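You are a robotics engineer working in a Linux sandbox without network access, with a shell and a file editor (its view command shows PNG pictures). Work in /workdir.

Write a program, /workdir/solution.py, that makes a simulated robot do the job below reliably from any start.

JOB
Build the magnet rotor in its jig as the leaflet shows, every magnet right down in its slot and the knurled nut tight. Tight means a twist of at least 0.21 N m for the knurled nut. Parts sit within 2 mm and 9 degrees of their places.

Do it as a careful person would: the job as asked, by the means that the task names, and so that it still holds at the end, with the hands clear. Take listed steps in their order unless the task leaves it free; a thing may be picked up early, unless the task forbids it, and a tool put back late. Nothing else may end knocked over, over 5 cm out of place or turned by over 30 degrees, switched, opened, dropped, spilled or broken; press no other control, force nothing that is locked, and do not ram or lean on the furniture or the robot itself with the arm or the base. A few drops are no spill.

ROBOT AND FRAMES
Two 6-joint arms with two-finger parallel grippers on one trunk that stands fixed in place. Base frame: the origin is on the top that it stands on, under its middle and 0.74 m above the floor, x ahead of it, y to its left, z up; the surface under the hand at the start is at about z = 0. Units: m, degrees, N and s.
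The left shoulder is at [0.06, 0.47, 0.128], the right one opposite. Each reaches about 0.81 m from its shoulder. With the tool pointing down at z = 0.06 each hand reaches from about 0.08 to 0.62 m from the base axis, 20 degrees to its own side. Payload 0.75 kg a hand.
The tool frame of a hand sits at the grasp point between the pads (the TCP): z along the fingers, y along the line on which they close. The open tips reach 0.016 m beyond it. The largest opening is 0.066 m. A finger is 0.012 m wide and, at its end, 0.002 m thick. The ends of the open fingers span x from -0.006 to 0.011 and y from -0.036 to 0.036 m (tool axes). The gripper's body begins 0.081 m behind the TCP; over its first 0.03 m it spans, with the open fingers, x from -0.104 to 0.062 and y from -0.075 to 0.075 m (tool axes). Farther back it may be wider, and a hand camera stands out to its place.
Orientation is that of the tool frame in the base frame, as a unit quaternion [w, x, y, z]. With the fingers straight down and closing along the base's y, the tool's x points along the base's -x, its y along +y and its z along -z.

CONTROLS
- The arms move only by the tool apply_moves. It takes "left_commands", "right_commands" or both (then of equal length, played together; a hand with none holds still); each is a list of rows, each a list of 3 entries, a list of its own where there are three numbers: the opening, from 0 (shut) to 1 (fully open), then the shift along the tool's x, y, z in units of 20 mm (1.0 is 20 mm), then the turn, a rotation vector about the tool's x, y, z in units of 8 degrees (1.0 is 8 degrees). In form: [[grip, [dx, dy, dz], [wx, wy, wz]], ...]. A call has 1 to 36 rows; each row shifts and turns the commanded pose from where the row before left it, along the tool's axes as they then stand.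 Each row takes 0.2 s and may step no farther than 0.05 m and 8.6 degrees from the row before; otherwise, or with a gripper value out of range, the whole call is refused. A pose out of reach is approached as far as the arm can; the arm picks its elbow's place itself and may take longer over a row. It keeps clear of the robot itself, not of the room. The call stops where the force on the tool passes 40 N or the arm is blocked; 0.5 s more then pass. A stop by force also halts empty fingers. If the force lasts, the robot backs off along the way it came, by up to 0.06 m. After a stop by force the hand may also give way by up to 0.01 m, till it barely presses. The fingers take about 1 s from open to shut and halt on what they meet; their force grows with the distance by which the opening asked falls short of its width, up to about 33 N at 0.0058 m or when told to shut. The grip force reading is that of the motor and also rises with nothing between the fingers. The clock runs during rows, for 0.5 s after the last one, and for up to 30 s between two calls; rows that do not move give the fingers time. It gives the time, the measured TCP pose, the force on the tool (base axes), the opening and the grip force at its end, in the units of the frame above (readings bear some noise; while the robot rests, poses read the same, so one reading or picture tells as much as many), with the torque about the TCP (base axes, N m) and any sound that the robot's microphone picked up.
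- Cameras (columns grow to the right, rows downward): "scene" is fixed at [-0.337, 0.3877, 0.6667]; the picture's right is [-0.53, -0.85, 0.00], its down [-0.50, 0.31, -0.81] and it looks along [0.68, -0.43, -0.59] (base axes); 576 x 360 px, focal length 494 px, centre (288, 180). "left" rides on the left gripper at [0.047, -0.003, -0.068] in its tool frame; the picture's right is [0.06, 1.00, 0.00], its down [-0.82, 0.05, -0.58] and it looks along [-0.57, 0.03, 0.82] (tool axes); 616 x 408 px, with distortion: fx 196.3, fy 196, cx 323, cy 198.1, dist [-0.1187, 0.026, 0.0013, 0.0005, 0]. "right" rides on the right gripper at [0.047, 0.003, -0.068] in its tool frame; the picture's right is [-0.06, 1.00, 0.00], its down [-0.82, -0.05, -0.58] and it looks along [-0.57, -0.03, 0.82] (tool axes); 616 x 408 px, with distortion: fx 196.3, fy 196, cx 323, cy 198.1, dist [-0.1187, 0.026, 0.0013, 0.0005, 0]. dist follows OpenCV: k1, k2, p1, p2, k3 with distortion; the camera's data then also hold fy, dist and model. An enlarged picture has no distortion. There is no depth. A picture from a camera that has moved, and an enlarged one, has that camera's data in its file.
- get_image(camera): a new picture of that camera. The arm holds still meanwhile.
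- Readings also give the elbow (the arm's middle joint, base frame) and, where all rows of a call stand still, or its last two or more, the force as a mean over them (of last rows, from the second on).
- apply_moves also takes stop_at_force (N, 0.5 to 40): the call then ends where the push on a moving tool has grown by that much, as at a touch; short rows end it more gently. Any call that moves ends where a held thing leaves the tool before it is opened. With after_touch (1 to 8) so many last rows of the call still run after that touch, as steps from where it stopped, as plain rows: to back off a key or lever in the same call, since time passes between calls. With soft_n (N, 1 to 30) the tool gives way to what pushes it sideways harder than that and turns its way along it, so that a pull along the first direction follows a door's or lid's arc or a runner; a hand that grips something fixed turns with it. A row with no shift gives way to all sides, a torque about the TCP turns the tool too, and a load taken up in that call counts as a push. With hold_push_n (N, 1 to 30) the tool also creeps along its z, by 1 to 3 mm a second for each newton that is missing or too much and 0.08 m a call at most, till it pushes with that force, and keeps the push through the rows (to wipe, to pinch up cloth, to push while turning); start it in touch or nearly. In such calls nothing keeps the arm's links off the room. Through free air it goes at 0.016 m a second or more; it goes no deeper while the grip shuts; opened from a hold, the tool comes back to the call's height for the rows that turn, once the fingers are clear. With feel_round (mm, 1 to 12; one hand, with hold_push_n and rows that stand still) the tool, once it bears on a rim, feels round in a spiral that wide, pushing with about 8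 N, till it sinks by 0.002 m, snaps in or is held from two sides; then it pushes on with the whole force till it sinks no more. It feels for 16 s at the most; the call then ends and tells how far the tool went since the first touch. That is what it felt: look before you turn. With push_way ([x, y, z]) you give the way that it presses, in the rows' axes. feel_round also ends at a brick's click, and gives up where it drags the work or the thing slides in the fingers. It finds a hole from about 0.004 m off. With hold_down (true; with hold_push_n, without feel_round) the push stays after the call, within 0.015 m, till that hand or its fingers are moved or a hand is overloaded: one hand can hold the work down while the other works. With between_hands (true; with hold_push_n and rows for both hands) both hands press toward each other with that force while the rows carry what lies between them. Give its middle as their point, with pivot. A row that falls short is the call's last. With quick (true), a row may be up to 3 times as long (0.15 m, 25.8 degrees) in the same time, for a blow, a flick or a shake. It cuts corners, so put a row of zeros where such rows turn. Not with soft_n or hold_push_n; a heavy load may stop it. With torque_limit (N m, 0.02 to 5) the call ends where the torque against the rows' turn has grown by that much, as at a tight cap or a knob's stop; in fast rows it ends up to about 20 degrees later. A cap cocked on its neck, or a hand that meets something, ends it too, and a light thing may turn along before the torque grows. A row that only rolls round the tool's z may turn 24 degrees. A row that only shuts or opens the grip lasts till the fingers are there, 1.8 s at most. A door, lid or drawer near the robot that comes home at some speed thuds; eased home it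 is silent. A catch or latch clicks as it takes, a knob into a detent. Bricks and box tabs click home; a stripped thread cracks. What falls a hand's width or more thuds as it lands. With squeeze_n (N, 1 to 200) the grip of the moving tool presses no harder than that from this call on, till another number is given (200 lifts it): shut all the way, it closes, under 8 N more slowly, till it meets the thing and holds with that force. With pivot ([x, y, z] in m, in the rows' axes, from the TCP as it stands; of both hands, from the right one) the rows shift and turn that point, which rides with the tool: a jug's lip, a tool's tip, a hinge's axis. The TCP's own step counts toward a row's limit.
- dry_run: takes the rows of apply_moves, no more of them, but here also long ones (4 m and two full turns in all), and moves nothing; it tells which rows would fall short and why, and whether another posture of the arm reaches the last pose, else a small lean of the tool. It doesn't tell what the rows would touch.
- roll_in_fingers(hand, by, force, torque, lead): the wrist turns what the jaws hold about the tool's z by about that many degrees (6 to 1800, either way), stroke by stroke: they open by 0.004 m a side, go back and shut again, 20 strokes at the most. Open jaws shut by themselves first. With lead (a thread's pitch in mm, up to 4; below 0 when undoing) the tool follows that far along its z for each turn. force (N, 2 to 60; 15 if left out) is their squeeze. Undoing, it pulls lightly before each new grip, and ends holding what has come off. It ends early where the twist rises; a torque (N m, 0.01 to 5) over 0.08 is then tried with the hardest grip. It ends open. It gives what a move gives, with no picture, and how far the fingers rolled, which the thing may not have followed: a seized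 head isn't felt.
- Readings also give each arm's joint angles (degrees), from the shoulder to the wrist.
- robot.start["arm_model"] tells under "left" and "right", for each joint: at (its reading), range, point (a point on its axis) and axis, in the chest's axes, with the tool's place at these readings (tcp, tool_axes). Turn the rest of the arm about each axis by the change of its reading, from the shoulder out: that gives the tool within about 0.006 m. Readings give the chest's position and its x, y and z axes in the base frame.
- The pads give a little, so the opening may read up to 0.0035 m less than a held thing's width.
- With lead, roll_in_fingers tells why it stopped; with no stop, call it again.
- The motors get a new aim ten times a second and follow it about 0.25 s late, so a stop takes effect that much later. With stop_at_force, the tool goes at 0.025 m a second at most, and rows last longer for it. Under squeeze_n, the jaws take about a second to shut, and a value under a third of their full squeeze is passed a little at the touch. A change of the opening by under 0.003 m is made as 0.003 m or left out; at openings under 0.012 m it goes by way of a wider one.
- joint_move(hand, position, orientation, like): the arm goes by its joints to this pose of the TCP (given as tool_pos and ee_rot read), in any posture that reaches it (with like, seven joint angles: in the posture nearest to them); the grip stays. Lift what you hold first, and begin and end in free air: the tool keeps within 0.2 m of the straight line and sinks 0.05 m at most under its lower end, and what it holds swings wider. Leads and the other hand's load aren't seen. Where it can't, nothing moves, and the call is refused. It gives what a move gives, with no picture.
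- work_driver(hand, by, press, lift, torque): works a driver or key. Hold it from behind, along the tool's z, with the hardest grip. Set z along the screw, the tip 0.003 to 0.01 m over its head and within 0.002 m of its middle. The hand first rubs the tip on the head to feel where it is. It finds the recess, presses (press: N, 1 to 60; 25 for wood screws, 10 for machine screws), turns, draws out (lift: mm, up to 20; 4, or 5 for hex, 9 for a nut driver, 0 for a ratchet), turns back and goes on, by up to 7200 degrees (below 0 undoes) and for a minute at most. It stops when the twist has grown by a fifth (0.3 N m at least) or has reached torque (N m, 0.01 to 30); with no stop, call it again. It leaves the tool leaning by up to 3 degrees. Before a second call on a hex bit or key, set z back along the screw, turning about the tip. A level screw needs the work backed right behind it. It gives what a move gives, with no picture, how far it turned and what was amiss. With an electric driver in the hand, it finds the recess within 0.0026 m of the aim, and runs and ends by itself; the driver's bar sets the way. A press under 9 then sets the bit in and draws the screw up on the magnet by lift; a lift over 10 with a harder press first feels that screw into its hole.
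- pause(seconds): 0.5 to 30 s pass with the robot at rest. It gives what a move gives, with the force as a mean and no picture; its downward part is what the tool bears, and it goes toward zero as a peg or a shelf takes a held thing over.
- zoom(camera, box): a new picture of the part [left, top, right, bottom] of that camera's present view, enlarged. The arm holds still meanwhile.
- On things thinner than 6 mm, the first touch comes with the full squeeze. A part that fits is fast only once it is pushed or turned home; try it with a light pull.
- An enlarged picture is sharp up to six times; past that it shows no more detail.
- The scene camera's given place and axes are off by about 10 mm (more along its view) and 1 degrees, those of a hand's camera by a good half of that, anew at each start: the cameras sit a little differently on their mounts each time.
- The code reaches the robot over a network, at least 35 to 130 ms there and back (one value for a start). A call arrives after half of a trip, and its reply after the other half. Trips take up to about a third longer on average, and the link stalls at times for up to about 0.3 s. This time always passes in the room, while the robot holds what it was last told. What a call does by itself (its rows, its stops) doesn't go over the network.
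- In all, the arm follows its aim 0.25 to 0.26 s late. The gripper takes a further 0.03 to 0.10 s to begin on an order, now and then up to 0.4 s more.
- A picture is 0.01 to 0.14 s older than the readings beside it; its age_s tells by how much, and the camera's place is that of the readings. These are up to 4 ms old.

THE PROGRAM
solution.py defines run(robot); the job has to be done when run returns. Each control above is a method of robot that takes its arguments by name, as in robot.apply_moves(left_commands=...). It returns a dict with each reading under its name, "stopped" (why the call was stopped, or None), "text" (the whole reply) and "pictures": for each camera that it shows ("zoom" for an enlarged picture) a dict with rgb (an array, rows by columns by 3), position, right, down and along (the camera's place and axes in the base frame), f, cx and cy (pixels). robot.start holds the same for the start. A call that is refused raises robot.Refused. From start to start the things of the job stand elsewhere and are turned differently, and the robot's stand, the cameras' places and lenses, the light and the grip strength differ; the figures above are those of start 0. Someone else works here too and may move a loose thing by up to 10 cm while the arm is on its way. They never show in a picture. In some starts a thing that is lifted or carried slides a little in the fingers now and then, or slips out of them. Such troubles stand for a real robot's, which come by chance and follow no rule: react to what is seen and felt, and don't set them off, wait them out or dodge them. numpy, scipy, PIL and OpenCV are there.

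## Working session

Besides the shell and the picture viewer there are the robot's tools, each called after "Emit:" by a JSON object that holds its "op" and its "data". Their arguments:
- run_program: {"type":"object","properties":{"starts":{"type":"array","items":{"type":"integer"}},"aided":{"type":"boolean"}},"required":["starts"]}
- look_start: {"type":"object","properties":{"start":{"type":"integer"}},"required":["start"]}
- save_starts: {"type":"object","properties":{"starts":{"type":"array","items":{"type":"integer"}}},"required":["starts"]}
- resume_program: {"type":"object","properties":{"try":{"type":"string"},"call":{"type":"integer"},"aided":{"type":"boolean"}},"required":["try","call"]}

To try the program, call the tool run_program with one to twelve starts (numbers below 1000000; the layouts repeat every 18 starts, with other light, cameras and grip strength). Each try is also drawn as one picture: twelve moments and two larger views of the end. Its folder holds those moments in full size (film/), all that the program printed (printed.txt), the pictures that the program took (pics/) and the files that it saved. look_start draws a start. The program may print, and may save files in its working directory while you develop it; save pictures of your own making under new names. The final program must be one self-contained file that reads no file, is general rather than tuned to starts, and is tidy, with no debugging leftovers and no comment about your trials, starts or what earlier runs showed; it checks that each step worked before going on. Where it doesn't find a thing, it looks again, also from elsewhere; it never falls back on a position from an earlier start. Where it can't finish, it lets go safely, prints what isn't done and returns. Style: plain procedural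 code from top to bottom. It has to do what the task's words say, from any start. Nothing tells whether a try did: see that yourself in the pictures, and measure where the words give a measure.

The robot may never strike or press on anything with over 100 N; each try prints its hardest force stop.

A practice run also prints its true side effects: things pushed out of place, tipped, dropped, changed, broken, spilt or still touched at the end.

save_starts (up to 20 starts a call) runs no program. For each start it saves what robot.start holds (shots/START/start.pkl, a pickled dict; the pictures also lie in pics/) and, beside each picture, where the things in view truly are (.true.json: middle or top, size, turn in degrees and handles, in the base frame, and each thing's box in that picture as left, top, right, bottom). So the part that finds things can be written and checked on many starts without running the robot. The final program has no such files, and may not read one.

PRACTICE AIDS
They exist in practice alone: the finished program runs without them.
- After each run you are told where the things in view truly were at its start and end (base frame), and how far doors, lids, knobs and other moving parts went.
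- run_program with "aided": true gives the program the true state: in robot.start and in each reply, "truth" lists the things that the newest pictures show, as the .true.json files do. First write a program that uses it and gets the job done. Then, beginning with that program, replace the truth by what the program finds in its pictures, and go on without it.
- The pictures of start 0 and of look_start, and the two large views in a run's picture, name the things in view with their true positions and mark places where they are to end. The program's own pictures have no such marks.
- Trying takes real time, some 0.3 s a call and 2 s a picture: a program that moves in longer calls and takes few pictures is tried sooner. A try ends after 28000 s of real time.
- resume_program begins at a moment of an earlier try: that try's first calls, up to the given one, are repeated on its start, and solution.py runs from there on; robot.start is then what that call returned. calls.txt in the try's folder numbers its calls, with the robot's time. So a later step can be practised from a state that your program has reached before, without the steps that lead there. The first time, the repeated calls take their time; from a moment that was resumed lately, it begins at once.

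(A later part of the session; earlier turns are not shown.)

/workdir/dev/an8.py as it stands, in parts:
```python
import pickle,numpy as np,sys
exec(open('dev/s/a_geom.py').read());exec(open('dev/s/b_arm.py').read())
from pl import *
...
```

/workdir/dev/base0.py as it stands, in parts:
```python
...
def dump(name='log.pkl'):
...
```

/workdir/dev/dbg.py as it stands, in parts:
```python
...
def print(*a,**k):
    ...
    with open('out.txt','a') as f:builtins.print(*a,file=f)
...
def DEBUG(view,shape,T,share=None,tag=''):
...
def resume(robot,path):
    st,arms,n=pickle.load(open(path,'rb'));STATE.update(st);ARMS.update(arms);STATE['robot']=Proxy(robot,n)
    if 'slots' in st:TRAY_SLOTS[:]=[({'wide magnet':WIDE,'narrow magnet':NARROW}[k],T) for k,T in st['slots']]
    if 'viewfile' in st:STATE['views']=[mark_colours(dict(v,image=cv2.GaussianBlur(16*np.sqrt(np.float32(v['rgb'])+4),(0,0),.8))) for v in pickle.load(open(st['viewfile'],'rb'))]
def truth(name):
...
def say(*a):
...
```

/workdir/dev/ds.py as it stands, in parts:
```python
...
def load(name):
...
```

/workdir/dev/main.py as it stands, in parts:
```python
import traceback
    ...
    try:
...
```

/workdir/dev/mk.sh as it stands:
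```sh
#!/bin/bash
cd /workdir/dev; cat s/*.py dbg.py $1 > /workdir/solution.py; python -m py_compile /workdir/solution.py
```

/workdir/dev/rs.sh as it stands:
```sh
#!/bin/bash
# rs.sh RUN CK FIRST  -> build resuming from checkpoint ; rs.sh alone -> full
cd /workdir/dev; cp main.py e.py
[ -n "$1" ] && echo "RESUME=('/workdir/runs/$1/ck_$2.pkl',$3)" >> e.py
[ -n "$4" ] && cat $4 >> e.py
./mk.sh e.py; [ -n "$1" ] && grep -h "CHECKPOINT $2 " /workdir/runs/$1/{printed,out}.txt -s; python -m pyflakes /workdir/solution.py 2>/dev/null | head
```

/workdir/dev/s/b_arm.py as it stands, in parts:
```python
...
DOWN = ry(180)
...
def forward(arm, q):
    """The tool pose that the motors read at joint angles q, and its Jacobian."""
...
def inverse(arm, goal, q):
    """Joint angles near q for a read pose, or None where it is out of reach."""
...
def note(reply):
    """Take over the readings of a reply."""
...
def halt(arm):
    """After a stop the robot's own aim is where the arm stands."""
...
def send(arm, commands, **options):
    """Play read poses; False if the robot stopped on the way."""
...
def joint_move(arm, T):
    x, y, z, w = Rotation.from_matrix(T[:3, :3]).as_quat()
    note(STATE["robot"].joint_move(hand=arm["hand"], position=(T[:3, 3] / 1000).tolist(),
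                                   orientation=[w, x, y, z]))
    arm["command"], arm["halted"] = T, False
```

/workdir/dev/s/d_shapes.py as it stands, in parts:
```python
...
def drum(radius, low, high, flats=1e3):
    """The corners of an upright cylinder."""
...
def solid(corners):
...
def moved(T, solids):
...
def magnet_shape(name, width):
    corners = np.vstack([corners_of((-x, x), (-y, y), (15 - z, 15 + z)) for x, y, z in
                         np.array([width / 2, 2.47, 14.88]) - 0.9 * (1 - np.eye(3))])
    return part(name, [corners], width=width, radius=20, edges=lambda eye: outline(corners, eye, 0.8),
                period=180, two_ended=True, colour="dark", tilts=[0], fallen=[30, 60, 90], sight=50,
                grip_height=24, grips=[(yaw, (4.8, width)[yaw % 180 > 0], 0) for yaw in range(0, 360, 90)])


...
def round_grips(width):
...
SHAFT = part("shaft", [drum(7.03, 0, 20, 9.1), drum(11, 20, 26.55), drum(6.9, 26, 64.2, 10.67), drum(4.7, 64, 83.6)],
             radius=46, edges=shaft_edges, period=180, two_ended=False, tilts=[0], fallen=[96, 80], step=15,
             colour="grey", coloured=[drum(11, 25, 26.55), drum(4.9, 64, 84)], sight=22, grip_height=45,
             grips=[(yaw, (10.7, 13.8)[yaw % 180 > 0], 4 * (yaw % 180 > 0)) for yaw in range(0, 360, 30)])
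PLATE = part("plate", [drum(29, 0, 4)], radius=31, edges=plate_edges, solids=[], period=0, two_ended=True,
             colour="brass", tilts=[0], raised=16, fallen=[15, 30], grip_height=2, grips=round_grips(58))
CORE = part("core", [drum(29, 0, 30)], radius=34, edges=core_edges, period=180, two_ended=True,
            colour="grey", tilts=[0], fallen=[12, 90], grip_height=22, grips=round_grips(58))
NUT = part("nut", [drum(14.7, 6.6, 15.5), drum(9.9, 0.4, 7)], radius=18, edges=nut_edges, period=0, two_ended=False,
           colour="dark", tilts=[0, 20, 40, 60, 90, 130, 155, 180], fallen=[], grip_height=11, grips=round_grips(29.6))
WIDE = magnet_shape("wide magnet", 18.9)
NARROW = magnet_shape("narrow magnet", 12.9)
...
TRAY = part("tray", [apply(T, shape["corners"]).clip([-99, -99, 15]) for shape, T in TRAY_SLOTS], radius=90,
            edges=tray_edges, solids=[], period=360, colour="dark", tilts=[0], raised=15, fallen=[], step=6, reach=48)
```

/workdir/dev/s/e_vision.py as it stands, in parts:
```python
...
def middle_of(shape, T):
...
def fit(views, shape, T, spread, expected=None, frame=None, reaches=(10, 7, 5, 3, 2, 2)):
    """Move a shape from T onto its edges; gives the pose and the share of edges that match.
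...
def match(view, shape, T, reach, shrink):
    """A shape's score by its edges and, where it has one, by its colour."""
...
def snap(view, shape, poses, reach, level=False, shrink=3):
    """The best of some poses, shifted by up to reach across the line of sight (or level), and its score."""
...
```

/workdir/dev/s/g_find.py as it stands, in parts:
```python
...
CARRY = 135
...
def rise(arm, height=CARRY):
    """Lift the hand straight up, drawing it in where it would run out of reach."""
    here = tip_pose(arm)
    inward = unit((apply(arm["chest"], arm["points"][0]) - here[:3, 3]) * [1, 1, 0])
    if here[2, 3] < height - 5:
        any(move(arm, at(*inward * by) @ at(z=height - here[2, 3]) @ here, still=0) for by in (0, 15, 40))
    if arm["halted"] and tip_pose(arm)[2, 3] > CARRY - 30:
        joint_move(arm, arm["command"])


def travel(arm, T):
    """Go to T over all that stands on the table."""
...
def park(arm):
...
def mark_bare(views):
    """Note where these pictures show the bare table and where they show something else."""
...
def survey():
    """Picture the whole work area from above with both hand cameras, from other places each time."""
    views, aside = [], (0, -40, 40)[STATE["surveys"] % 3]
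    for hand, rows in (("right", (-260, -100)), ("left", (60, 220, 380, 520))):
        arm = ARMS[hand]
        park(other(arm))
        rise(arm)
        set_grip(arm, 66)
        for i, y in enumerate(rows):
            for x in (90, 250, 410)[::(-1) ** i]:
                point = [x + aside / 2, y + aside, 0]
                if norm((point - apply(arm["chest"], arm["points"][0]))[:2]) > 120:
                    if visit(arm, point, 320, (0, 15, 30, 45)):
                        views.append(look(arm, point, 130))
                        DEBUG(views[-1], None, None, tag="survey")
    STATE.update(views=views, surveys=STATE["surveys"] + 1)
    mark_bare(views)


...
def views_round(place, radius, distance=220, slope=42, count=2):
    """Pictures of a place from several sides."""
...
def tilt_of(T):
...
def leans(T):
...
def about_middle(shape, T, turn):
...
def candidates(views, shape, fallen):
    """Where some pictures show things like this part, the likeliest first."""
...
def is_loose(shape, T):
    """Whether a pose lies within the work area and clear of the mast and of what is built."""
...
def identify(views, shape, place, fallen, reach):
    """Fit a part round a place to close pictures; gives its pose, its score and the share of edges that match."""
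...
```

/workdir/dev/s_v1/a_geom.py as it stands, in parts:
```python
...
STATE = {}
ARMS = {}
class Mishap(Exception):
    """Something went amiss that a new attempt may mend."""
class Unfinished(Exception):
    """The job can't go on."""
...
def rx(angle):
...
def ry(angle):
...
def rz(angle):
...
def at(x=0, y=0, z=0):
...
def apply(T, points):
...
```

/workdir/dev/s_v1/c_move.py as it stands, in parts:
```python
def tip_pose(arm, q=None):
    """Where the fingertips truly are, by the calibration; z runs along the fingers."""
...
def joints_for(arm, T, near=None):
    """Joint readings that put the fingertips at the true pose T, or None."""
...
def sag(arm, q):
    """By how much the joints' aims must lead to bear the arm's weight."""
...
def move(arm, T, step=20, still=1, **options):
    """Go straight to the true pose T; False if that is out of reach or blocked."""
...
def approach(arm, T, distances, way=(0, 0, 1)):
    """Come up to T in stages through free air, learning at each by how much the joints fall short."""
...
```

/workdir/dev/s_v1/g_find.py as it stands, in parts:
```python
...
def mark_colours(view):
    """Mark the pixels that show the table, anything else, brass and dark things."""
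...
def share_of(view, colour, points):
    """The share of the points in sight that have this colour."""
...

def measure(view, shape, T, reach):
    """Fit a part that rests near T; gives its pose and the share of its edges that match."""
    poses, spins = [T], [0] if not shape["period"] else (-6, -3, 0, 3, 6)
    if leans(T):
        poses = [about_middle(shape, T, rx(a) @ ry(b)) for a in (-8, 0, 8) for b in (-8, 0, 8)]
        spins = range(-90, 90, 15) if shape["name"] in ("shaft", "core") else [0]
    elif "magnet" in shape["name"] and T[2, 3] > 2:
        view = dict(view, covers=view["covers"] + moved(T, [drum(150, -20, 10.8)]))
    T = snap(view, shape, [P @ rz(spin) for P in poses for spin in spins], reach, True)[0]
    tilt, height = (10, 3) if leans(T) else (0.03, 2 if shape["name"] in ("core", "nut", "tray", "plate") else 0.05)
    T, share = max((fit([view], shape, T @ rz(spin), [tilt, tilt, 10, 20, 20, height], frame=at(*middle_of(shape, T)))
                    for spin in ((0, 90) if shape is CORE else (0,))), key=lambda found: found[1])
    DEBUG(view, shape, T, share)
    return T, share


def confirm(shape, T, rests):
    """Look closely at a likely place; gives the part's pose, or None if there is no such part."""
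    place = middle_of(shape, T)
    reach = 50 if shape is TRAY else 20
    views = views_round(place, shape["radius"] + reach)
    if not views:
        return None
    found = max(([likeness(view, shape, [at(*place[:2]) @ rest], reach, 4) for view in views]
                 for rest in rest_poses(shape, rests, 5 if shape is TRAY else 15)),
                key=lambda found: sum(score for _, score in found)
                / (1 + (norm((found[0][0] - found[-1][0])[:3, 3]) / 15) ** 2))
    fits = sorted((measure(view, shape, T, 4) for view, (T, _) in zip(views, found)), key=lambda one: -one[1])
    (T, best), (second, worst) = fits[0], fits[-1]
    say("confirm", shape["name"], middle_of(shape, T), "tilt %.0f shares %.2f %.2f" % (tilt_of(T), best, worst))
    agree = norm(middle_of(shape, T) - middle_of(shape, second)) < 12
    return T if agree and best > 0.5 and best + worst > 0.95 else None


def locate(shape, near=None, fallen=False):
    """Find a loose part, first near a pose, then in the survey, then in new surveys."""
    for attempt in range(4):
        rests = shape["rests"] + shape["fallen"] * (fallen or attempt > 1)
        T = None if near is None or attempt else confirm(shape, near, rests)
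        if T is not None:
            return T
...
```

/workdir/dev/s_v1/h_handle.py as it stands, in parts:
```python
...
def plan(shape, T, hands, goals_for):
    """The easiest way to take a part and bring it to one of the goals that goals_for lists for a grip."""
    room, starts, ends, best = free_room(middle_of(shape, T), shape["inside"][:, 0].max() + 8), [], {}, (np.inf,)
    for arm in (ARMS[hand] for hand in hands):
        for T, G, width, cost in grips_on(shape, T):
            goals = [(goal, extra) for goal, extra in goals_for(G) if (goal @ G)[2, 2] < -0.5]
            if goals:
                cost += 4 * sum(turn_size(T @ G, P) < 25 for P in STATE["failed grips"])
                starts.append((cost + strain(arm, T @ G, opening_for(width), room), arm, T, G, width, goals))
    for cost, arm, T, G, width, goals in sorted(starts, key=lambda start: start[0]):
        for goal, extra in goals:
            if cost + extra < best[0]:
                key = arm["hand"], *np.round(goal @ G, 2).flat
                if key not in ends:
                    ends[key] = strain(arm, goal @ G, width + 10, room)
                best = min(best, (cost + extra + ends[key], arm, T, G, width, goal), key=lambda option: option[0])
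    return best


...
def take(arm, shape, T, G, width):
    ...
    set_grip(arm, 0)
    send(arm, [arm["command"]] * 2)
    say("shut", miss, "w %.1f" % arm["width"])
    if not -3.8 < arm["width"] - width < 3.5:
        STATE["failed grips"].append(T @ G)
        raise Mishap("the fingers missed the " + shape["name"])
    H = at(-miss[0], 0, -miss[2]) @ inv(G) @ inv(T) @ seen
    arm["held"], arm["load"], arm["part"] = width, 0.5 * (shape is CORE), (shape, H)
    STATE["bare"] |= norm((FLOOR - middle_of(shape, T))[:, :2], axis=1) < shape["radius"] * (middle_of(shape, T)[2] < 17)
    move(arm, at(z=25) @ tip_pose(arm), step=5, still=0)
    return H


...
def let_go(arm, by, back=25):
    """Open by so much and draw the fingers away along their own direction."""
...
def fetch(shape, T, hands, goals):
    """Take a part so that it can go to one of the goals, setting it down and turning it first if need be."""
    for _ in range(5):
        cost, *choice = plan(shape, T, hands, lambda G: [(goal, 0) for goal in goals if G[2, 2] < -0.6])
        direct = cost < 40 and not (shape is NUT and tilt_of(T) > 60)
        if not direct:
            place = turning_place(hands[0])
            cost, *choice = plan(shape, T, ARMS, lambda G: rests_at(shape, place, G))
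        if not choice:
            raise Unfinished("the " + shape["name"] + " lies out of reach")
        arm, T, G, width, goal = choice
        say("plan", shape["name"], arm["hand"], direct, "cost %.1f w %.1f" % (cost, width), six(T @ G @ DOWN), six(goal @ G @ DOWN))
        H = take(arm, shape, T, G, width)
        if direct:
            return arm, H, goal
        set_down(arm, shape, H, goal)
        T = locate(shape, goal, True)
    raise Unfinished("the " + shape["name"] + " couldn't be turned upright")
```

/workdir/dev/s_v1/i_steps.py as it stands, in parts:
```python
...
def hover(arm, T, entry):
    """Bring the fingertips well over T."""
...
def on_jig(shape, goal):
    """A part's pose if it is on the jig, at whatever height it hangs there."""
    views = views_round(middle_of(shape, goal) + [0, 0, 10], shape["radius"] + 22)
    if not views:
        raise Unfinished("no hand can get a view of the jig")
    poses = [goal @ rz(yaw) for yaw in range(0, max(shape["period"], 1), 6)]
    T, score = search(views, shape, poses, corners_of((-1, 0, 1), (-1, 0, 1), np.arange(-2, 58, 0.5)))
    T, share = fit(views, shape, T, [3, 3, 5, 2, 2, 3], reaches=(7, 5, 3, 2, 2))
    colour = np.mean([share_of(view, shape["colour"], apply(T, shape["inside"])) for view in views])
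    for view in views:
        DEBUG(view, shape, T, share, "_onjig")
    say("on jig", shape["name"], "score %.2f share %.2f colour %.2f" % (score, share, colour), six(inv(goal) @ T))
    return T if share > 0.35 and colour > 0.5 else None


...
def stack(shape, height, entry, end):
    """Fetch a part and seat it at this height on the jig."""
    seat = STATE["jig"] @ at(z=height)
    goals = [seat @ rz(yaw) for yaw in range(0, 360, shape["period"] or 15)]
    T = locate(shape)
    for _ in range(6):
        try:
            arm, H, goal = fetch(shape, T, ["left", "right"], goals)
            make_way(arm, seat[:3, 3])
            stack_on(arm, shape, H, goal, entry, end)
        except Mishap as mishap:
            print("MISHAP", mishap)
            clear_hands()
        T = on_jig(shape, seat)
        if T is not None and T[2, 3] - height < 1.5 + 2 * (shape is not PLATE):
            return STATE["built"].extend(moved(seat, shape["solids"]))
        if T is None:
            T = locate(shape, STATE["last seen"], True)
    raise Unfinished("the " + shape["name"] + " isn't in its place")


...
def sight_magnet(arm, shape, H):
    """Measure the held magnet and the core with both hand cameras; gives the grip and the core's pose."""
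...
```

```bash
cd /workdir/dev; python - <<'EOF'
import re
p='s/g_find.py';s=open(p).read()
s+='''

def measure(view, shape, T, reach):
    """Fit a part that rests near T to one picture; gives its pose and the share of its edges that match."""
    poses, spins = [T], (-6, -3, 0, 3, 6) if shape["period"] else [0]
    if leans(T):
        poses = [about_middle(shape, T, rx(a) @ ry(b)) for a in (-4, 0, 4) for b in (-4, 0, 4)]
    elif "width" in shape and T[2, 3] > 2:
        view = dict(view, covers=view["covers"] + moved(T, [solid(drum(150, -20, 10.8))]))
        shape = dict(shape, body=[shape["corners"].clip([-99, -99, 11])])
    T = snap(view, shape, [P @ rz(spin) for P in poses for spin in spins], reach, True)[0]
    tilt, height = 3 if leans(T) else 0.03, 2 if shape["radius"] > 30 and shape is not SHAFT or shape is NUT else 0.05
    T, share = fit([view], shape, T, [tilt, tilt, 10, 20, 20, height], frame=at(*middle_of(shape, T)))
    DEBUG(view, shape, T, share)
    return T, share


def confirm(shape, place, fallen):
    """Look closely at a likely place; gives the pose of what is most like the part and its score over a sure one."""
    for _ in range(2):
        views = views_round(place, shape["radius"] + shape["reach"] + 5)
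        if not views:
            return None, 0
        T, score, share = identify(views, shape, place, fallen, shape["reach"] + 3)
        say("confirm", shape["name"], middle_of(shape, T), "tilt %.0f score %.2f share %.2f" % (tilt_of(T), score, share))
        if norm((middle_of(shape, T) - place)[:2]) < 14 or score < 0.7 * shape["sure"]:
            break
        place = middle_of(shape, T)
    if "width" in shape and identify(views, WIDE if shape is NARROW else NARROW, middle_of(shape, T), fallen, 6)[1] > score:
        return None, 0
    return T, score / shape["sure"] * is_loose(shape, T)


def locate(shape, near=None):
    """Find a loose part: where it was last seen and round there, else in the survey, else in new surveys."""
    best = None, 0.8
    for attempt in range(0 if near is not None else 1, 5):
        fallen = near is not None or attempt > 2
        if attempt == 0:
            places = [middle_of(shape, near)]
        else:
            if attempt > 1:
                survey()
            views = STATE["views"] if attempt > 1 or near is None else views_round(near[:3, 3], 150, 300, 22, 3)
            mark_bare(views[:0] if views is STATE["views"] else views)
            places = [middle_of(shape, T) for T, score in candidates(views, shape, fallen) if score > 0.4 * shape["sure"]]
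            places = [place for place in places if views is not STATE["views"]
                      or all(norm((place - taken)[:2]) > 20 for taken in STATE["taken"])][:attempt + 1]
        for place in places:
            T, sureness = confirm(shape, place, fallen)
            if sureness > 1:
                return T
            best = max(best, (T, sureness), key=lambda one: one[1])
    if best[0] is None:
        raise Unfinished("the " + shape["name"] + " wasn't found")
    return best[0]
'''
s=s.replace('STATE.update(views=views, surveys=STATE["surveys"] + 1)','STATE.update(views=views, surveys=STATE["surveys"] + 1, taken=[])')
s=s.replace('''    if arm["halted"] and tip_pose(arm)[2, 3] > CARRY - 30:
        joint_move(arm, arm["command"])
''','''    if arm["halted"] and tip_pose(arm)[2, 3] > CARRY - 30:
        joint_move(arm, arm["command"])
''')
open(p,'w').write(s)
p='s/b_arm.py';s=open(p).read()
s=s.replace('''    x, y, z, w = Rotation.from_matrix(T[:3, :3]).as_quat()
    note(STATE["robot"].joint_move(hand=arm["hand"], position=(T[:3, 3] / 1000).tolist(),
                                   orientation=[w, x, y, z]))
    arm["command"], arm["halted"] = T, False
''','''    """Go to a read pose by the joints, which also sets the robot's own aim afresh; False if that is refused."""
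    robot, (x, y, z, w) = STATE["robot"], Rotation.from_matrix(T[:3, :3]).as_quat()
    try:
        note(robot.joint_move(hand=arm["hand"], position=(T[:3, 3] / 1000).tolist(), orientation=[w, x, y, z]))
    except robot.Refused as refusal:
        print("REFUSED", refusal)
        return False
    arm["command"], arm["halted"] = T, False
    return True
''')
open(p,'w').write(s)
p='s/d_shapes.py';s=open(p).read()
s=s.replace('colour="dark", tilts=[0], fallen=[30, 60, 90], sight=50,','colour="dark", tilts=[0], fallen=[30, 60, 90], sure=0.8, sight=50,')
s=s.replace('sight=22, grip_height=45,','sure=0.58, sight=22, grip_height=45,')
s=s.replace('fallen=[15, 30], grip_height=2','fallen=[15, 30], sure=0.85, grip_height=2')
s=s.replace('fallen=[12, 90], grip_height=22','fallen=[12, 90], sure=0.78, grip_height=22')
s=s.replace('fallen=[], grip_height=11, grips=round_grips(29.6))','fallen=[], sure=0.7, grip_height=11,\n           grips=round_grips(29.6))')
s=s.replace('fallen=[], step=6, reach=48)','fallen=[], sure=0.9,\n            step=6, reach=48)')
open(p,'w').write(s)
p='s/h_handle.py';s=open(p).read()
s=s.replace('shape["inside"][:, 0].max() + 8','shape["corners"][:, 0].max() + 8')
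s=s.replace('''    STATE["bare"] |= norm''','''    STATE["taken"].append(middle_of(shape, T))
    STATE["bare"] |= norm''')
s=s.replace('T = locate(shape, goal, True)','T = locate(shape, goal)')
open(p,'w').write(s)
p='s/i_steps.py';s=open(p).read()
s=s.replace('STATE["last seen"], True)','STATE["last seen"])')
s=s.replace('''    colour = np.mean([share_of(view, shape["colour"], apply(T, shape["inside"])) for view in views])
''','')
s=s.replace('''"score %.2f share %.2f colour %.2f" % (score, share, colour)''','''"score %.2f share %.2f" % (score, share)''')
s=s.replace('return T if share > 0.35 and colour > 0.5 else None','return T if share > 0.35 and score > 0.6 * shape["sure"] else None')
open(p,'w').write(s)
p='dbg.py';s=open(p).read()
s=s.replace("mark_colours(dict(v,image=cv2.GaussianBlur(16*np.sqrt(np.float32(v['rgb'])+4),(0,0),.8)))","dict(v,image=cv2.GaussianBlur(16*np.sqrt(np.float32(v['rgb'])+4),(0,0),.8))")
open(p,'w').write(s)
EOF
./rs.sh; grep -n "built" s/*.py
```

```text
s/b_arm.py:65:    STATE.update({"robot": robot, "built": [], "surveys": 0, "failed grips": [],
s/d_shapes.py:143:# A part's frame lies in the middle of its lower end as it is built in. tilts and fallen list how it may lie.
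s/f_calib.py:40:                            and not hidden((point + 35 * unit(eye - point))[None], eye, STATE["built"])[0]):
s/g_find.py:170:    """Whether a pose lies within the work area and clear of the mast and of what is built."""
s/g_find.py:174:            and not hidden(place[None], place + [0, 0, 0.1], STATE["built"])[0])
s/h_handle.py:23:    if STATE["built"] and P[2, 3] < 60:
s/i_steps.py:89:            return STATE["built"].extend(moved(seat, shape["solids"]))
s/i_steps.py:109:    view["covers"] += STATE["built"][:len(SHAFT["solids"])]
```

```bash
cd /workdir/dev; cat > x2.py <<'EOF'
def hyst():
    arm=ARMS['right'];park(ARMS['left']);jig=STATE['jig']
    T=jig@at(z=110)@rz(90)@ry(-20)@DOWN
    T=min((at(*jig[:2,3],110)@rz(y)@ry(-20)@DOWN for y in (0,90,180,270)),key=lambda T:abs(joints_for(arm,T)[5]) if joints_for(arm,T) is not None else 9)
    travel(arm,T);q0=arm['q'].copy();c0=q0+sag(arm,q0);out=[]
    def go(c,n=1):
        send(arm,[forward(arm,c)[0]]*n);cc=inverse(arm,arm['command'],c);out.append((STATE['reply']['time'],cc-c0,arm['q']-q0))
    for j,A in enumerate(np.radians([0.5,2,0.9,0.5,0.7,0.9])):
        e=np.eye(6)[j]
        for s in np.r_[np.arange(0,1,.125),np.arange(1,-1,-.125),np.arange(-1,0.6,.125)]:go(c0+e*A*s)
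        for k in range(3):go(c0+e*A*s,8)
        go(c0)
    pickle.dump((q0,forward(arm,q0)[1],out),open('hyst.pkl','wb'))
STEPS=[STEPS[0],('h',hyst,())]
EOF
./rs.sh 037_start4 s0 1 x2.py; ls /workdir/runs/037_start4 | head -20
```

```text
CHECKPOINT s0 call 99 t 179.4
calls.txt
ck_m14_0.pkl
ck_m14_180.pkl
ck_m14_270.pkl
ck_m14_90.pkl
ck_m22_0.pkl
ck_m22_180.pkl
ck_m22_270.pkl
ck_m22_90.pkl
ck_s0.pkl
ck_s1.pkl
ck_s2.pkl
ck_s3.pkl
ck_s4.pkl
ck_s5.pkl
ck_s6.pkl
ck_s7.pkl
ck_s8.pkl
d
film
```

Emit:
{"op": "resume_program", "data": {"try": "037_start4", "call": 99}}

```text
start 4: the program ran to its end; ended at 412 s after 251 calls; force stops 0; side effects: none; picture: runs/040_start4/film.png
truly, at the start (base frame, m): rotor shaft middle [0.331, 0.246, 0.042], turned 83.0 degrees; brass end plate middle [0.25, 0.309, 0.018], turned -90.0 degrees; brass end plate middle [0.25, 0.221, 0.018], turned -90.0 degrees; slotted rotor core middle [0.042, 0.286, 0.015], turned 149.0 degrees; wide magnet middle [0.243, -0.109, 0.019], turned -90.0 degrees; wide magnet middle [0.243, -0.153, 0.019], turned -90.0 degrees; wide magnet middle [0.243, -0.197, 0.019], turned -90.0 degrees; wide magnet middle [0.243, -0.241, 0.019], turned -90.0 degrees; narrow magnet middle [0.183, -0.109, 0.019], turned -90.0 degrees; narrow magnet middle [0.183, -0.153, 0.019], turned -90.0 degrees; narrow magnet middle [0.183, -0.197, 0.019], turned -90.0 degrees; narrow magnet middle [0.183, -0.241, 0.019], turned -90.0 degrees; knurled nut middle [0.137, 0.079, 0.012], turned -42.0 degrees; leaflet middle [0.515, 0.069, 0.133], turned -93.0 degrees
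truly, at the end (base frame, m): rotor shaft middle [0.331, 0.246, 0.042], turned 83.0 degrees; brass end plate middle [0.25, 0.309, 0.018], turned -90.0 degrees; brass end plate middle [0.25, 0.221, 0.018], turned -90.0 degrees; slotted rotor core middle [0.042, 0.286, 0.015], turned 149.0 degrees; wide magnet middle [0.243, -0.109, 0.019], turned -90.0 degrees; wide magnet middle [0.243, -0.153, 0.019], turned -90.0 degrees; wide magnet middle [0.243, -0.197, 0.019], turned -90.0 degrees; wide magnet middle [0.243, -0.241, 0.019], turned -90.0 degrees; narrow magnet middle [0.183, -0.109, 0.019], turned -90.0 degrees; narrow magnet middle [0.183, -0.153, 0.019], turned -90.0 degrees; narrow magnet middle [0.183, -0.197, 0.019], turned -90.0 degrees; narrow magnet middle [0.183, -0.241, 0.019], turned -90.0 degrees; knurled nut middle [0.137, 0.079, 0.012], turned -42.0 degrees
CHECKPOINT s1 call 348 t 406.1
[350 412s] ALL DONE
```

```bash
cd /workdir/dev; python - <<'EOF'
import pickle,numpy as np
np.set_printoptions(linewidth=220,suppress=True,precision=2)
q0,J,out=pickle.load(open('/workdir/runs/040_start4/hyst.pkl','rb'))
print(np.degrees(q0));print(J[3:]*np.pi/180)
n=len(out)//6
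for j in range(6):
    o=out[j*n:(j+1)*n]
    print('joint',j)
    print(' '.join('%.2f>%.2f'%(np.degrees(c[j]),np.degrees(q[j])) for t,c,q in o))
    print('  others end',np.degrees(o[-1][2]),'dt',o[5][0]-o[4][0])
EOF
```

```text
[ 74.6   23.52  78.85   5.6   58.7  -16.23]
[[-9.04 -0.01 -1.17 -2.84 -1.05  0.  ]
 [ 2.19 -0.02 -4.25  0.85 -3.13 -0.  ]
 [ 0.   -9.29 -6.25  0.28 -1.12 -0.  ]]
joint 0
-0.00>0.00 0.06>0.00 0.13>0.00 0.18>0.01 0.26>0.01 0.31>0.12 0.36>0.13 0.44>0.19 0.50>0.25 0.44>0.29 0.36>0.29 0.31>0.28 0.26>0.24 0.18>0.22 0.13>0.24 0.06>0.20 -0.00>0.01 -0.07>0.01 -0.12>-0.02 -0.18>-0.07 -0.26>-0.22 -0.31>-0.22 -0.38>-0.25 -0.44>-0.27 -0.50>-0.29 -0.44>-0.29 -0.38>-0.29 -0.31>-0.29 -0.26>-0.28 -0.18>-0.27 -0.12>-0.14 -0.07>-0.10 -0.00>-0.10 0.06>-0.09 0.13>0.02 0.18>0.03 0.26>0.04 0.26>0.05 0.26>0.07 0.26>0.07 -0.00>0.05
  others end [ 0.05 -0.23  0.23 -0.03 -0.18 -0.2 ] dt 0.700000000000017
joint 1
-0.01>-0.24 0.24>-0.25 0.49>-0.24 0.74>-0.24 0.99>-0.22 1.25>-0.18 1.50>0.47 1.75>0.61 2.00>0.93 1.75>0.96 1.51>0.97 1.26>0.98 0.99>0.99 0.75>0.99 0.50>0.95 0.26>0.93 -0.01>0.93 -0.25>0.91 -0.51>0.71 -0.75>0.43 -1.01>0.20 -1.25>-0.01 -1.49>-0.28 -1.74>-0.49 -1.99>-0.52 -1.74>-0.55 -1.49>-0.58 -1.24>-0.62 -1.00>-0.62 -0.74>-0.64 -0.50>-0.63 -0.24>-0.62 -0.01>-0.63 0.24>-0.61 0.49>-0.61 0.74>-0.33 0.99>-0.20 0.99>-0.16 0.99>-0.10 0.99>-0.05 -0.01>-0.06
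  others end [ 0.07 -0.06 -0.   -0.11 -0.11  0.23] dt 0.799999999999983
joint 2
0.01>0.03 0.10>0.09 0.21>0.24 0.36>0.26 0.46>0.28 0.57>0.30 0.67>0.75 0.81>0.91 0.89>0.91 0.81>0.91 0.67>0.93 0.57>0.84 0.46>0.83 0.36>0.62 0.21>0.60 0.10>0.54 0.00>0.50 -0.14>0.32 -0.22>0.25 -0.32>0.26 -0.43>0.13 -0.58>-0.06 -0.67>-0.16 -0.78>-0.36 -0.89>-0.41 -0.78>-0.44 -0.67>-0.57 -0.58>-0.57 -0.43>-0.57 -0.32>-0.49 -0.22>-0.29 -0.14>-0.27 0.00>-0.27 0.10>0.07 0.21>0.13 0.36>0.11 0.46>0.13 0.46>0.27 0.46>0.31 0.46>0.32 -0.00>0.25
  others end [ 0.07 -0.21  0.25 -0.21  0.1   0.21] dt 0.8000000000000114
joint 3
-0.00>-0.21 0.04>-0.21 0.13>-0.20 0.19>-0.19 0.23>-0.19 0.34>-0.20 0.38>-0.20 0.43>0.53 0.49>0.53 0.43>0.53 0.38>0.53 0.34>0.53 0.23>0.26 0.19>0.26 0.13>0.26 0.04>0.26 -0.00>0.08 -0.06>0.03 -0.10>0.03 -0.20>0.03 -0.25>0.03 -0.30>-0.21 -0.39>-0.21 -0.45>-0.21 -0.49>-0.21 -0.45>-0.21 -0.39>-0.21 -0.30>-0.21 -0.25>-0.21 -0.20>-0.21 -0.10>-0.21 -0.06>-0.21 -0.00>-0.26 0.04>0.03 0.13>0.03 0.19>0.03 0.23>0.03 0.23>0.03 0.23>0.04 0.23>0.04 -0.00>0.04
  others end [ 0.04 -0.26 -0.26  0.04  0.41 -0.06] dt 0.7999999999999545
joint 4
-0.01>0.41 0.07>0.41 0.14>0.40 0.29>0.32 0.38>0.32 0.45>0.40 0.53>0.42 0.60>0.42 0.69>0.42 0.60>0.43 0.53>0.46 0.45>0.43 0.38>0.44 0.29>0.44 0.14>0.19 0.07>0.14 -0.01>0.12 -0.08>0.15 -0.19>0.12 -0.27>-0.00 -0.35>-0.00 -0.43>-0.00 -0.52>-0.01 -0.59>-0.75 -0.73>-0.79 -0.59>-0.79 -0.52>-0.39 -0.43>-0.40 -0.35>-0.41 -0.27>-0.40 -0.19>-0.19 -0.08>-0.10 -0.01>-0.11 0.07>-0.10 0.14>0.19 0.29>0.19 0.38>0.20 0.38>0.20 0.38>0.22 0.38>0.23 -0.01>0.28
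  others end [-0.02 -0.33  0.01 -0.02  0.28 -0.09] dt 0.7000000000000455
joint 5
-0.01>-0.08 0.11>-0.09 0.23>-0.09 0.35>0.26 0.47>0.26 0.55>0.26 0.67>0.26 0.79>0.26 0.91>0.55 0.79>0.55 0.67>0.55 0.55>0.52 0.47>0.52 0.35>0.52 0.23>0.24 0.11>0.27 -0.01>0.21 -0.09>0.15 -0.21>0.15 -0.33>-0.15 -0.45>-0.13 -0.57>-0.13 -0.65>-0.45 -0.77>-0.49 -0.89>-0.41 -0.77>-0.48 -0.65>-0.48 -0.57>-0.48 -0.45>-0.48 -0.33>-0.48 -0.21>-0.21 -0.09>-0.16 -0.01>-0.16 0.11>0.01 0.23>0.01 0.35>0.01 0.47>0.07 0.47>0.07 0.47>0.06 0.47>0.06 -0.01>0.05
  others end [ 0.01 -0.26 -0.18  0.01  0.19  0.05] dt 0.8000000000000114
```

```bash
cd /workdir/dev; python - <<'EOF'
import pickle,numpy as np
np.set_printoptions(linewidth=220,suppress=True,formatter={'float':'{:6.2f}'.format})
q0,J,out=pickle.load(open('/workdir/runs/040_start4/hyst.pkl','rb'))
n=len(out)//6
for j in (3,4):
    print('joint',j)
    for t,c,q in out[j*n:(j+1)*n]:
        a=J@c;b=J@q
        print('%6.2f'%np.degrees(c[j]),np.degrees(q),np.degrees(a[:3]),np.degrees(b[:3]),a[3:],b[3:])
EOF
```

```text
joint 3
 -0.00 [  0.05  -0.26   0.24  -0.21   0.13   0.21] [  0.01  -0.01   0.01] [ -0.16  -0.10  -0.08] [ -0.00   0.05  -0.00] [ -0.29  -1.49   0.70]
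  0.04 [  0.05  -0.24   0.16  -0.21   0.17   0.21] [  0.01   0.04  -0.01] [ -0.13  -0.11  -0.09] [ -0.20   0.05  -0.00] [ -0.19  -1.28   1.00]
  0.13 [  0.05  -0.25   0.14  -0.20   0.17   0.20] [  0.01   0.13  -0.02] [ -0.10  -0.10  -0.09] [ -0.40   0.15   0.03] [ -0.19  -1.18   1.21]
  0.19 [  0.06  -0.26   0.10  -0.19   0.17   0.21] [  0.05   0.18  -0.04] [ -0.06  -0.10  -0.08] [ -0.50   0.16   0.03] [ -0.29  -0.99   1.50]
  0.23 [  0.07  -0.26   0.09  -0.19   0.17   0.22] [  0.06   0.23  -0.07] [ -0.04  -0.10  -0.08] [ -0.70   0.25   0.07] [ -0.39  -0.89   1.60]
  0.34 [  0.10  -0.23   0.03  -0.20   0.19   0.23] [  0.10   0.31  -0.04] [ -0.04  -0.11  -0.06] [ -0.90   0.26   0.06] [ -0.59  -0.69   1.70]
  0.38 [  0.10  -0.23   0.01  -0.20   0.19   0.24] [  0.10   0.36  -0.07] [ -0.02  -0.11  -0.06] [ -1.09   0.36   0.10] [ -0.60  -0.59   1.80]
  0.43 [  0.02  -0.22   0.02   0.53   0.16  -0.01] [  0.10   0.41  -0.09] [  0.18   0.49  -0.06] [ -1.19   0.36   0.10] [ -1.88  -0.09   1.90]
  0.49 [  0.01  -0.22   0.02   0.53   0.16  -0.02] [  0.14   0.46  -0.11] [  0.18   0.48  -0.07] [ -1.39   0.46   0.13] [ -1.79  -0.09   1.90]
  0.43 [  0.01  -0.22   0.01   0.53   0.10  -0.02] [  0.10   0.41  -0.09] [  0.24   0.46  -0.08] [ -1.19   0.36   0.10] [ -1.69   0.11   1.99]
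  0.38 [  0.01  -0.21  -0.00   0.53   0.09  -0.02] [  0.10   0.36  -0.07] [  0.25   0.46  -0.08] [ -1.09   0.36   0.10] [ -1.69   0.20   1.99]
  0.34 [  0.01  -0.22   0.04   0.53   0.04  -0.02] [  0.10   0.31  -0.04] [  0.28   0.46  -0.08] [ -0.90   0.26   0.06] [ -1.69   0.21   1.89]
  0.23 [  0.00  -0.26   0.07   0.26   0.03  -0.06] [  0.06   0.23  -0.07] [  0.22   0.18   0.01] [ -0.70   0.25   0.06] [ -0.89  -0.18   2.00]
  0.19 [  0.00  -0.27   0.07   0.26   0.04  -0.06] [  0.05   0.18  -0.04] [  0.22   0.18   0.01] [ -0.50   0.16   0.03] [ -0.89  -0.18   2.10]
  0.13 [  0.00  -0.27   0.07   0.26   0.04  -0.06] [  0.01   0.13  -0.02] [  0.22   0.18   0.01] [ -0.40   0.15   0.03] [ -0.89  -0.18   2.10]
  0.04 [  0.00  -0.27   0.07   0.26   0.04  -0.06] [  0.01   0.04  -0.01] [  0.22   0.18   0.01] [ -0.20   0.05  -0.00] [ -0.89  -0.18   2.10]
 -0.00 [  0.00  -0.26   0.05   0.08   0.05  -0.10] [  0.01  -0.01   0.01] [  0.18   0.00   0.09] [ -0.00   0.05  -0.00] [ -0.39  -0.28   2.10]
 -0.06 [  0.01  -0.25   0.00   0.03   0.11  -0.08] [ -0.03  -0.05   0.00] [  0.15  -0.03   0.09] [  0.20  -0.05  -0.04] [ -0.30  -0.29   2.20]
 -0.10 [  0.01  -0.25   0.00   0.03   0.11  -0.08] [ -0.03  -0.10   0.03] [  0.15  -0.03   0.09] [  0.40  -0.05  -0.04] [ -0.30  -0.29   2.20]
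 -0.20 [  0.01  -0.26  -0.00   0.03   0.11  -0.08] [ -0.03  -0.19   0.04] [  0.15  -0.03   0.09] [  0.49  -0.15  -0.07] [ -0.30  -0.29   2.30]
 -0.25 [  0.01  -0.25  -0.02   0.03   0.10  -0.08] [ -0.08  -0.24   0.06] [  0.16  -0.04   0.09] [  0.69  -0.25  -0.11] [ -0.30  -0.19   2.30]
 -0.30 [  0.02  -0.25  -0.01  -0.21   0.07  -0.04] [ -0.08  -0.29   0.08] [  0.13  -0.26   0.11] [  0.89  -0.25  -0.11] [  0.31  -0.29   2.30]
 -0.39 [  0.02  -0.25  -0.01  -0.21   0.07  -0.04] [ -0.08  -0.36   0.06] [  0.13  -0.26   0.11] [  1.09  -0.35  -0.14] [  0.31  -0.29   2.30]
 -0.45 [  0.02  -0.25  -0.01  -0.21   0.07  -0.04] [ -0.12  -0.41   0.08] [  0.13  -0.26   0.11] [  1.29  -0.36  -0.14] [  0.31  -0.29   2.30]
 -0.49 [  0.02  -0.26   0.00  -0.21   0.05  -0.04] [ -0.12  -0.47   0.11] [  0.15  -0.26   0.11] [  1.39  -0.45  -0.18] [  0.31  -0.30   2.31]
 -0.45 [  0.01  -0.27   0.01  -0.21   0.06  -0.05] [ -0.12  -0.41   0.08] [  0.14  -0.27   0.11] [  1.29  -0.36  -0.14] [  0.41  -0.40   2.31]
 -0.39 [  0.01  -0.27   0.01  -0.21   0.06  -0.05] [ -0.08  -0.36   0.06] [  0.14  -0.27   0.11] [  1.09  -0.35  -0.14] [  0.41  -0.40   2.31]
 -0.30 [  0.01  -0.28   0.01  -0.21   0.07  -0.05] [ -0.08  -0.29   0.08] [  0.14  -0.27   0.11] [  0.89  -0.25  -0.11] [  0.41  -0.40   2.41]
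 -0.25 [  0.01  -0.27  -0.01  -0.21   0.06  -0.05] [ -0.08  -0.24   0.06] [  0.16  -0.28   0.10] [  0.69  -0.25  -0.11] [  0.51  -0.30   2.50]
 -0.20 [  0.01  -0.26  -0.06  -0.21   0.09  -0.04] [ -0.03  -0.19   0.04] [  0.16  -0.27   0.10] [  0.49  -0.15  -0.08] [  0.51  -0.19   2.60]
 -0.10 [  0.01  -0.27  -0.06  -0.21   0.10  -0.04] [ -0.03  -0.10   0.03] [  0.17  -0.28   0.10] [  0.40  -0.05  -0.04] [  0.51  -0.19   2.70]
 -0.06 [  0.01  -0.27  -0.06  -0.21   0.10  -0.04] [ -0.03  -0.05   0.00] [  0.17  -0.28   0.10] [  0.20  -0.05  -0.04] [  0.51  -0.19   2.70]
 -0.00 [  0.02  -0.28  -0.07  -0.26   0.10  -0.02] [  0.01  -0.01   0.01] [  0.17  -0.32   0.11] [ -0.00   0.05  -0.01] [  0.51  -0.19   2.80]
  0.04 [ -0.00  -0.29  -0.06   0.03   0.21  -0.08] [  0.01   0.04  -0.01] [  0.14  -0.03   0.09] [ -0.20   0.05  -0.01] [ -0.20  -0.39   2.80]
  0.13 [  0.00  -0.30  -0.04   0.03   0.22  -0.08] [  0.01   0.13  -0.02] [  0.13  -0.03   0.09] [ -0.40   0.15   0.03] [ -0.29  -0.48   2.81]
  0.19 [  0.00  -0.31  -0.04   0.03   0.22  -0.08] [  0.05   0.18  -0.04] [  0.13  -0.03   0.09] [ -0.50   0.15   0.03] [ -0.29  -0.48   2.90]
  0.23 [  0.00  -0.30  -0.08   0.03   0.28  -0.08] [  0.06   0.23  -0.07] [  0.11  -0.02   0.10] [ -0.70   0.25   0.06] [ -0.29  -0.49   3.01]
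  0.23 [  0.03  -0.30  -0.14   0.03   0.31  -0.07] [  0.06   0.23  -0.07] [  0.13  -0.02   0.11] [ -0.70   0.25   0.06] [ -0.49  -0.28   3.30]
  0.23 [  0.03  -0.26  -0.24   0.04   0.36  -0.06] [  0.06   0.23  -0.07] [  0.16  -0.02   0.12] [ -0.70   0.25   0.06] [ -0.49   0.03   3.60]
  0.23 [  0.04  -0.26  -0.26   0.04   0.41  -0.06] [  0.06   0.23  -0.07] [  0.12  -0.00   0.13] [ -0.70   0.25   0.06] [ -0.59  -0.07   3.60]
 -0.00 [  0.04  -0.26  -0.26   0.04   0.41  -0.06] [  0.01  -0.01   0.01] [  0.12  -0.00   0.13] [ -0.00   0.05  -0.01] [ -0.59  -0.07   3.60]
joint 4
 -0.01 [  0.04  -0.26  -0.28   0.04   0.41  -0.06] [  0.01  -0.01   0.01] [  0.14  -0.01   0.13] [ -0.00   0.05  -0.01] [ -0.59   0.02   3.70]
  0.07 [  0.02  -0.26  -0.28   0.09   0.41  -0.08] [ -0.07   0.03   0.03] [  0.15   0.03   0.11] [ -0.11  -0.23  -0.11] [ -0.49   0.02   3.70]
  0.14 [  0.02  -0.25  -0.28   0.09   0.40  -0.08] [ -0.15   0.03   0.03] [  0.14   0.03   0.11] [ -0.21  -0.51  -0.21] [ -0.49   0.02   3.60]
  0.29 [  0.01  -0.27  -0.19   0.09   0.32  -0.09] [ -0.27   0.07   0.04] [  0.16   0.02   0.11] [ -0.32  -0.79  -0.31] [ -0.49  -0.08   3.40]
  0.38 [  0.01  -0.27  -0.17   0.09   0.32  -0.09] [ -0.35   0.11   0.06] [  0.14   0.03   0.11] [ -0.33  -1.07  -0.41] [ -0.49  -0.18   3.20]
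  0.45 [  0.03  -0.26  -0.16   0.05   0.40  -0.08] [ -0.43   0.11   0.06] [  0.04   0.02   0.13] [ -0.43  -1.35  -0.51] [ -0.59  -0.47   3.00]
  0.53 [  0.00  -0.27  -0.15   0.11   0.42  -0.09] [ -0.51   0.15   0.07] [  0.03   0.08   0.11] [ -0.54  -1.63  -0.61] [ -0.59  -0.57   3.00]
  0.60 [  0.00  -0.27  -0.15   0.11   0.42  -0.09] [ -0.59   0.15   0.07] [  0.03   0.08   0.11] [ -0.65  -1.91  -0.72] [ -0.59  -0.57   3.00]
  0.69 [ -0.00  -0.27  -0.13   0.11   0.42  -0.09] [ -0.67   0.19   0.08] [  0.01   0.08   0.11] [ -0.75  -2.19  -0.82] [ -0.59  -0.67   2.90]
  0.60 [ -0.00  -0.27  -0.11   0.11   0.43  -0.09] [ -0.59   0.15   0.07] [ -0.01   0.09   0.10] [ -0.65  -1.91  -0.72] [ -0.59  -0.76   2.80]
  0.53 [ -0.00  -0.23  -0.15   0.03   0.46  -0.08] [ -0.51   0.15   0.07] [ -0.06   0.04   0.11] [ -0.54  -1.63  -0.62] [ -0.39  -0.78   2.60]
  0.45 [ -0.00  -0.26  -0.10   0.04   0.43  -0.08] [ -0.43   0.11   0.06] [ -0.05   0.03   0.10] [ -0.43  -1.35  -0.52] [ -0.40  -0.89   2.59]
  0.38 [ -0.01  -0.26  -0.09   0.03   0.44  -0.08] [ -0.35   0.11   0.06] [ -0.07   0.04   0.10] [ -0.33  -1.07  -0.41] [ -0.40  -0.98   2.50]
  0.29 [ -0.01  -0.26  -0.09   0.03   0.44  -0.08] [ -0.27   0.07   0.04] [ -0.07   0.04   0.10] [ -0.32  -0.79  -0.31] [ -0.40  -0.98   2.50]
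  0.14 [  0.00  -0.29  -0.08   0.06   0.19  -0.09] [ -0.15   0.03   0.03] [  0.19  -0.02   0.10] [ -0.21  -0.51  -0.21] [ -0.29  -0.18   3.00]
  0.07 [  0.00  -0.30  -0.05   0.06   0.14  -0.10] [ -0.07   0.03   0.03] [  0.21  -0.03   0.09] [ -0.11  -0.23  -0.11] [ -0.29  -0.17   2.90]
 -0.01 [  0.00  -0.31  -0.01   0.06   0.12  -0.10] [  0.01  -0.01   0.01] [  0.20  -0.03   0.09] [ -0.00   0.05  -0.01] [ -0.29  -0.27   2.81]
 -0.08 [ -0.01  -0.29  -0.03   0.08   0.15  -0.10] [  0.09  -0.01   0.01] [  0.18   0.00   0.08] [  0.11   0.33   0.09] [ -0.30  -0.28   2.70]
 -0.19 [  0.00  -0.31  -0.01   0.06   0.12  -0.10] [  0.17  -0.05   0.00] [  0.20  -0.03   0.09] [  0.21   0.52   0.16] [ -0.29  -0.27   2.81]
 -0.27 [ -0.01  -0.30  -0.01   0.10  -0.00  -0.03] [  0.25  -0.09  -0.01] [  0.33  -0.00   0.00] [  0.32   0.80   0.26] [ -0.19   0.13   2.91]
 -0.35 [ -0.01  -0.30  -0.01   0.10  -0.00  -0.03] [  0.33  -0.09  -0.01] [  0.33  -0.00   0.00] [  0.32   1.08   0.36] [ -0.19   0.13   2.91]
 -0.43 [ -0.02  -0.30  -0.02   0.10  -0.00  -0.04] [  0.41  -0.13  -0.03] [  0.33  -0.01  -0.00] [  0.43   1.36   0.46] [ -0.09   0.13   2.91]
 -0.52 [ -0.02  -0.30  -0.03   0.10  -0.01  -0.03] [  0.49  -0.17  -0.04] [  0.35  -0.01  -0.00] [  0.54   1.64   0.56] [ -0.09   0.22   3.01]
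 -0.59 [ -0.02  -0.30   0.02   0.11  -0.75  -0.05] [  0.57  -0.17  -0.04] [  1.02  -0.21  -0.06] [  0.64   1.92   0.66] [  0.61   2.34   3.58]
 -0.73 [ -0.02  -0.32   0.07   0.11  -0.79  -0.05] [  0.69  -0.21  -0.05] [  1.02  -0.21  -0.06] [  0.75   2.20   0.76] [  0.61   2.23   3.48]
 -0.59 [ -0.02  -0.32   0.07   0.11  -0.79  -0.05] [  0.57  -0.17  -0.04] [  1.02  -0.21  -0.06] [  0.64   1.92   0.66] [  0.61   2.23   3.48]
 -0.52 [ -0.01  -0.31  -0.00   0.10  -0.39  -0.04] [  0.49  -0.17  -0.04] [  0.70  -0.12  -0.03] [  0.54   1.64   0.56] [  0.21   1.31   3.39]
 -0.43 [ -0.01  -0.31  -0.02   0.10  -0.40  -0.08] [  0.41  -0.13  -0.03] [  0.73  -0.13   0.01] [  0.43   1.36   0.46] [  0.21   1.43   3.49]
 -0.35 [ -0.00  -0.31  -0.04   0.10  -0.41  -0.08] [  0.33  -0.09  -0.01] [  0.75  -0.14   0.01] [  0.32   1.08   0.36] [  0.21   1.53   3.59]
 -0.27 [ -0.01  -0.32  -0.02   0.10  -0.40  -0.08] [  0.25  -0.09  -0.01] [  0.74  -0.13   0.01] [  0.32   0.80   0.25] [  0.21   1.43   3.59]
 -0.19 [ -0.01  -0.30  -0.04   0.11  -0.19  -0.07] [  0.17  -0.05   0.00] [  0.54  -0.07   0.02] [  0.21   0.52   0.15] [  0.01   0.82   3.30]
 -0.08 [ -0.04  -0.28  -0.07   0.12  -0.10  -0.09] [  0.09  -0.01   0.01] [  0.47  -0.03   0.00] [  0.11   0.33   0.09] [  0.20   0.62   3.20]
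 -0.01 [ -0.04  -0.28  -0.06   0.12  -0.11  -0.09] [  0.01  -0.01   0.01] [  0.46  -0.03   0.00] [ -0.00   0.05  -0.02] [  0.20   0.62   3.10]
  0.07 [ -0.04  -0.29  -0.05   0.12  -0.10  -0.09] [ -0.07   0.03   0.03] [  0.45  -0.03   0.00] [ -0.11  -0.23  -0.12] [  0.20   0.52   3.10]
  0.14 [ -0.03  -0.32   0.02   0.08   0.19  -0.11] [ -0.15   0.03   0.03] [  0.12   0.01   0.08] [ -0.21  -0.51  -0.22] [ -0.20  -0.68   2.61]
  0.29 [ -0.03  -0.32   0.02   0.08   0.19  -0.11] [ -0.27   0.07   0.04] [  0.12   0.01   0.08] [ -0.32  -0.79  -0.32] [ -0.20  -0.68   2.61]
  0.38 [ -0.03  -0.33   0.04   0.08   0.20  -0.11] [ -0.35   0.11   0.06] [  0.11   0.01   0.08] [ -0.33  -1.07  -0.42] [ -0.20  -0.78   2.61]
  0.38 [ -0.04  -0.34   0.05   0.07   0.20  -0.12] [ -0.35   0.11   0.06] [  0.10   0.01   0.07] [ -0.33  -1.07  -0.42] [ -0.10  -0.88   2.61]
  0.38 [ -0.03  -0.33   0.04   0.03   0.22  -0.11] [ -0.35   0.11   0.06] [  0.08  -0.02   0.08] [ -0.33  -1.07  -0.42] [ -0.10  -0.88   2.60]
  0.38 [ -0.03  -0.35   0.05   0.03   0.23  -0.11] [ -0.35   0.11   0.06] [  0.08  -0.02   0.08] [ -0.33  -1.07  -0.42] [ -0.09  -0.98   2.70]
 -0.01 [ -0.02  -0.33   0.01  -0.02   0.28  -0.09] [  0.01  -0.01   0.01] [  0.04  -0.05   0.09] [ -0.00   0.05  -0.02] [ -0.09  -0.98   2.71]
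```

```bash
cd /workdir/dev; cat > x3.py <<'EOF'
RNG=np.random.default_rng(1)
def put_magnet(arm, shape, H, slot):
    hover(arm, STATE["core"] @ slot @ inv(H), 60)
    for k in range(3):
        H, core = sight_magnet(arm, shape, H)
        T = core @ slot @ inv(H)
        a=RNG.uniform(0,6.28);off=1.8*np.array([np.cos(a),np.sin(a),0])*(k<2)
        approach(arm, at(*off)@T, (44,38,32))
        say('before',(tip_pose(arm)-T)[:3,3],STATE['reply']['right_ft_force'])
        way=arm['read'][:3,:3].T@(inv(arm['base'])[:3,:3]@[0,0,-1])
        r=note(STATE['robot'].apply_moves(right_commands=[[0.0,[0,0,0],[0,0,0]]]*10,hold_push_n=6,feel_round=3,push_way=way.tolist()))
        halt(arm)
        say('after',(tip_pose(arm)-T)[:3,3],r['right_ft_force'],[l for l in r['text'].split('\n') if ':' not in l[:22] or 'stop' in l][:6])
        if (tip_pose(arm)-T)[2,3]<24:
            let_go(arm, 4, 15)
            move(arm, at(z=85) @ T, still=2);joint_move(arm,arm['command']);return
        move(arm, at(z=85) @ T, still=2);joint_move(arm,arm['command'])
    raise Mishap("no")
STEPS=STEPS[:6]
_r=resume
def resume(robot,path):
    _r(robot,path);STATE['taken']=[]
EOF
./rs.sh 037_start4 s3 4 x3.py
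```

```text
CHECKPOINT s3 call 220 t 382.1
```

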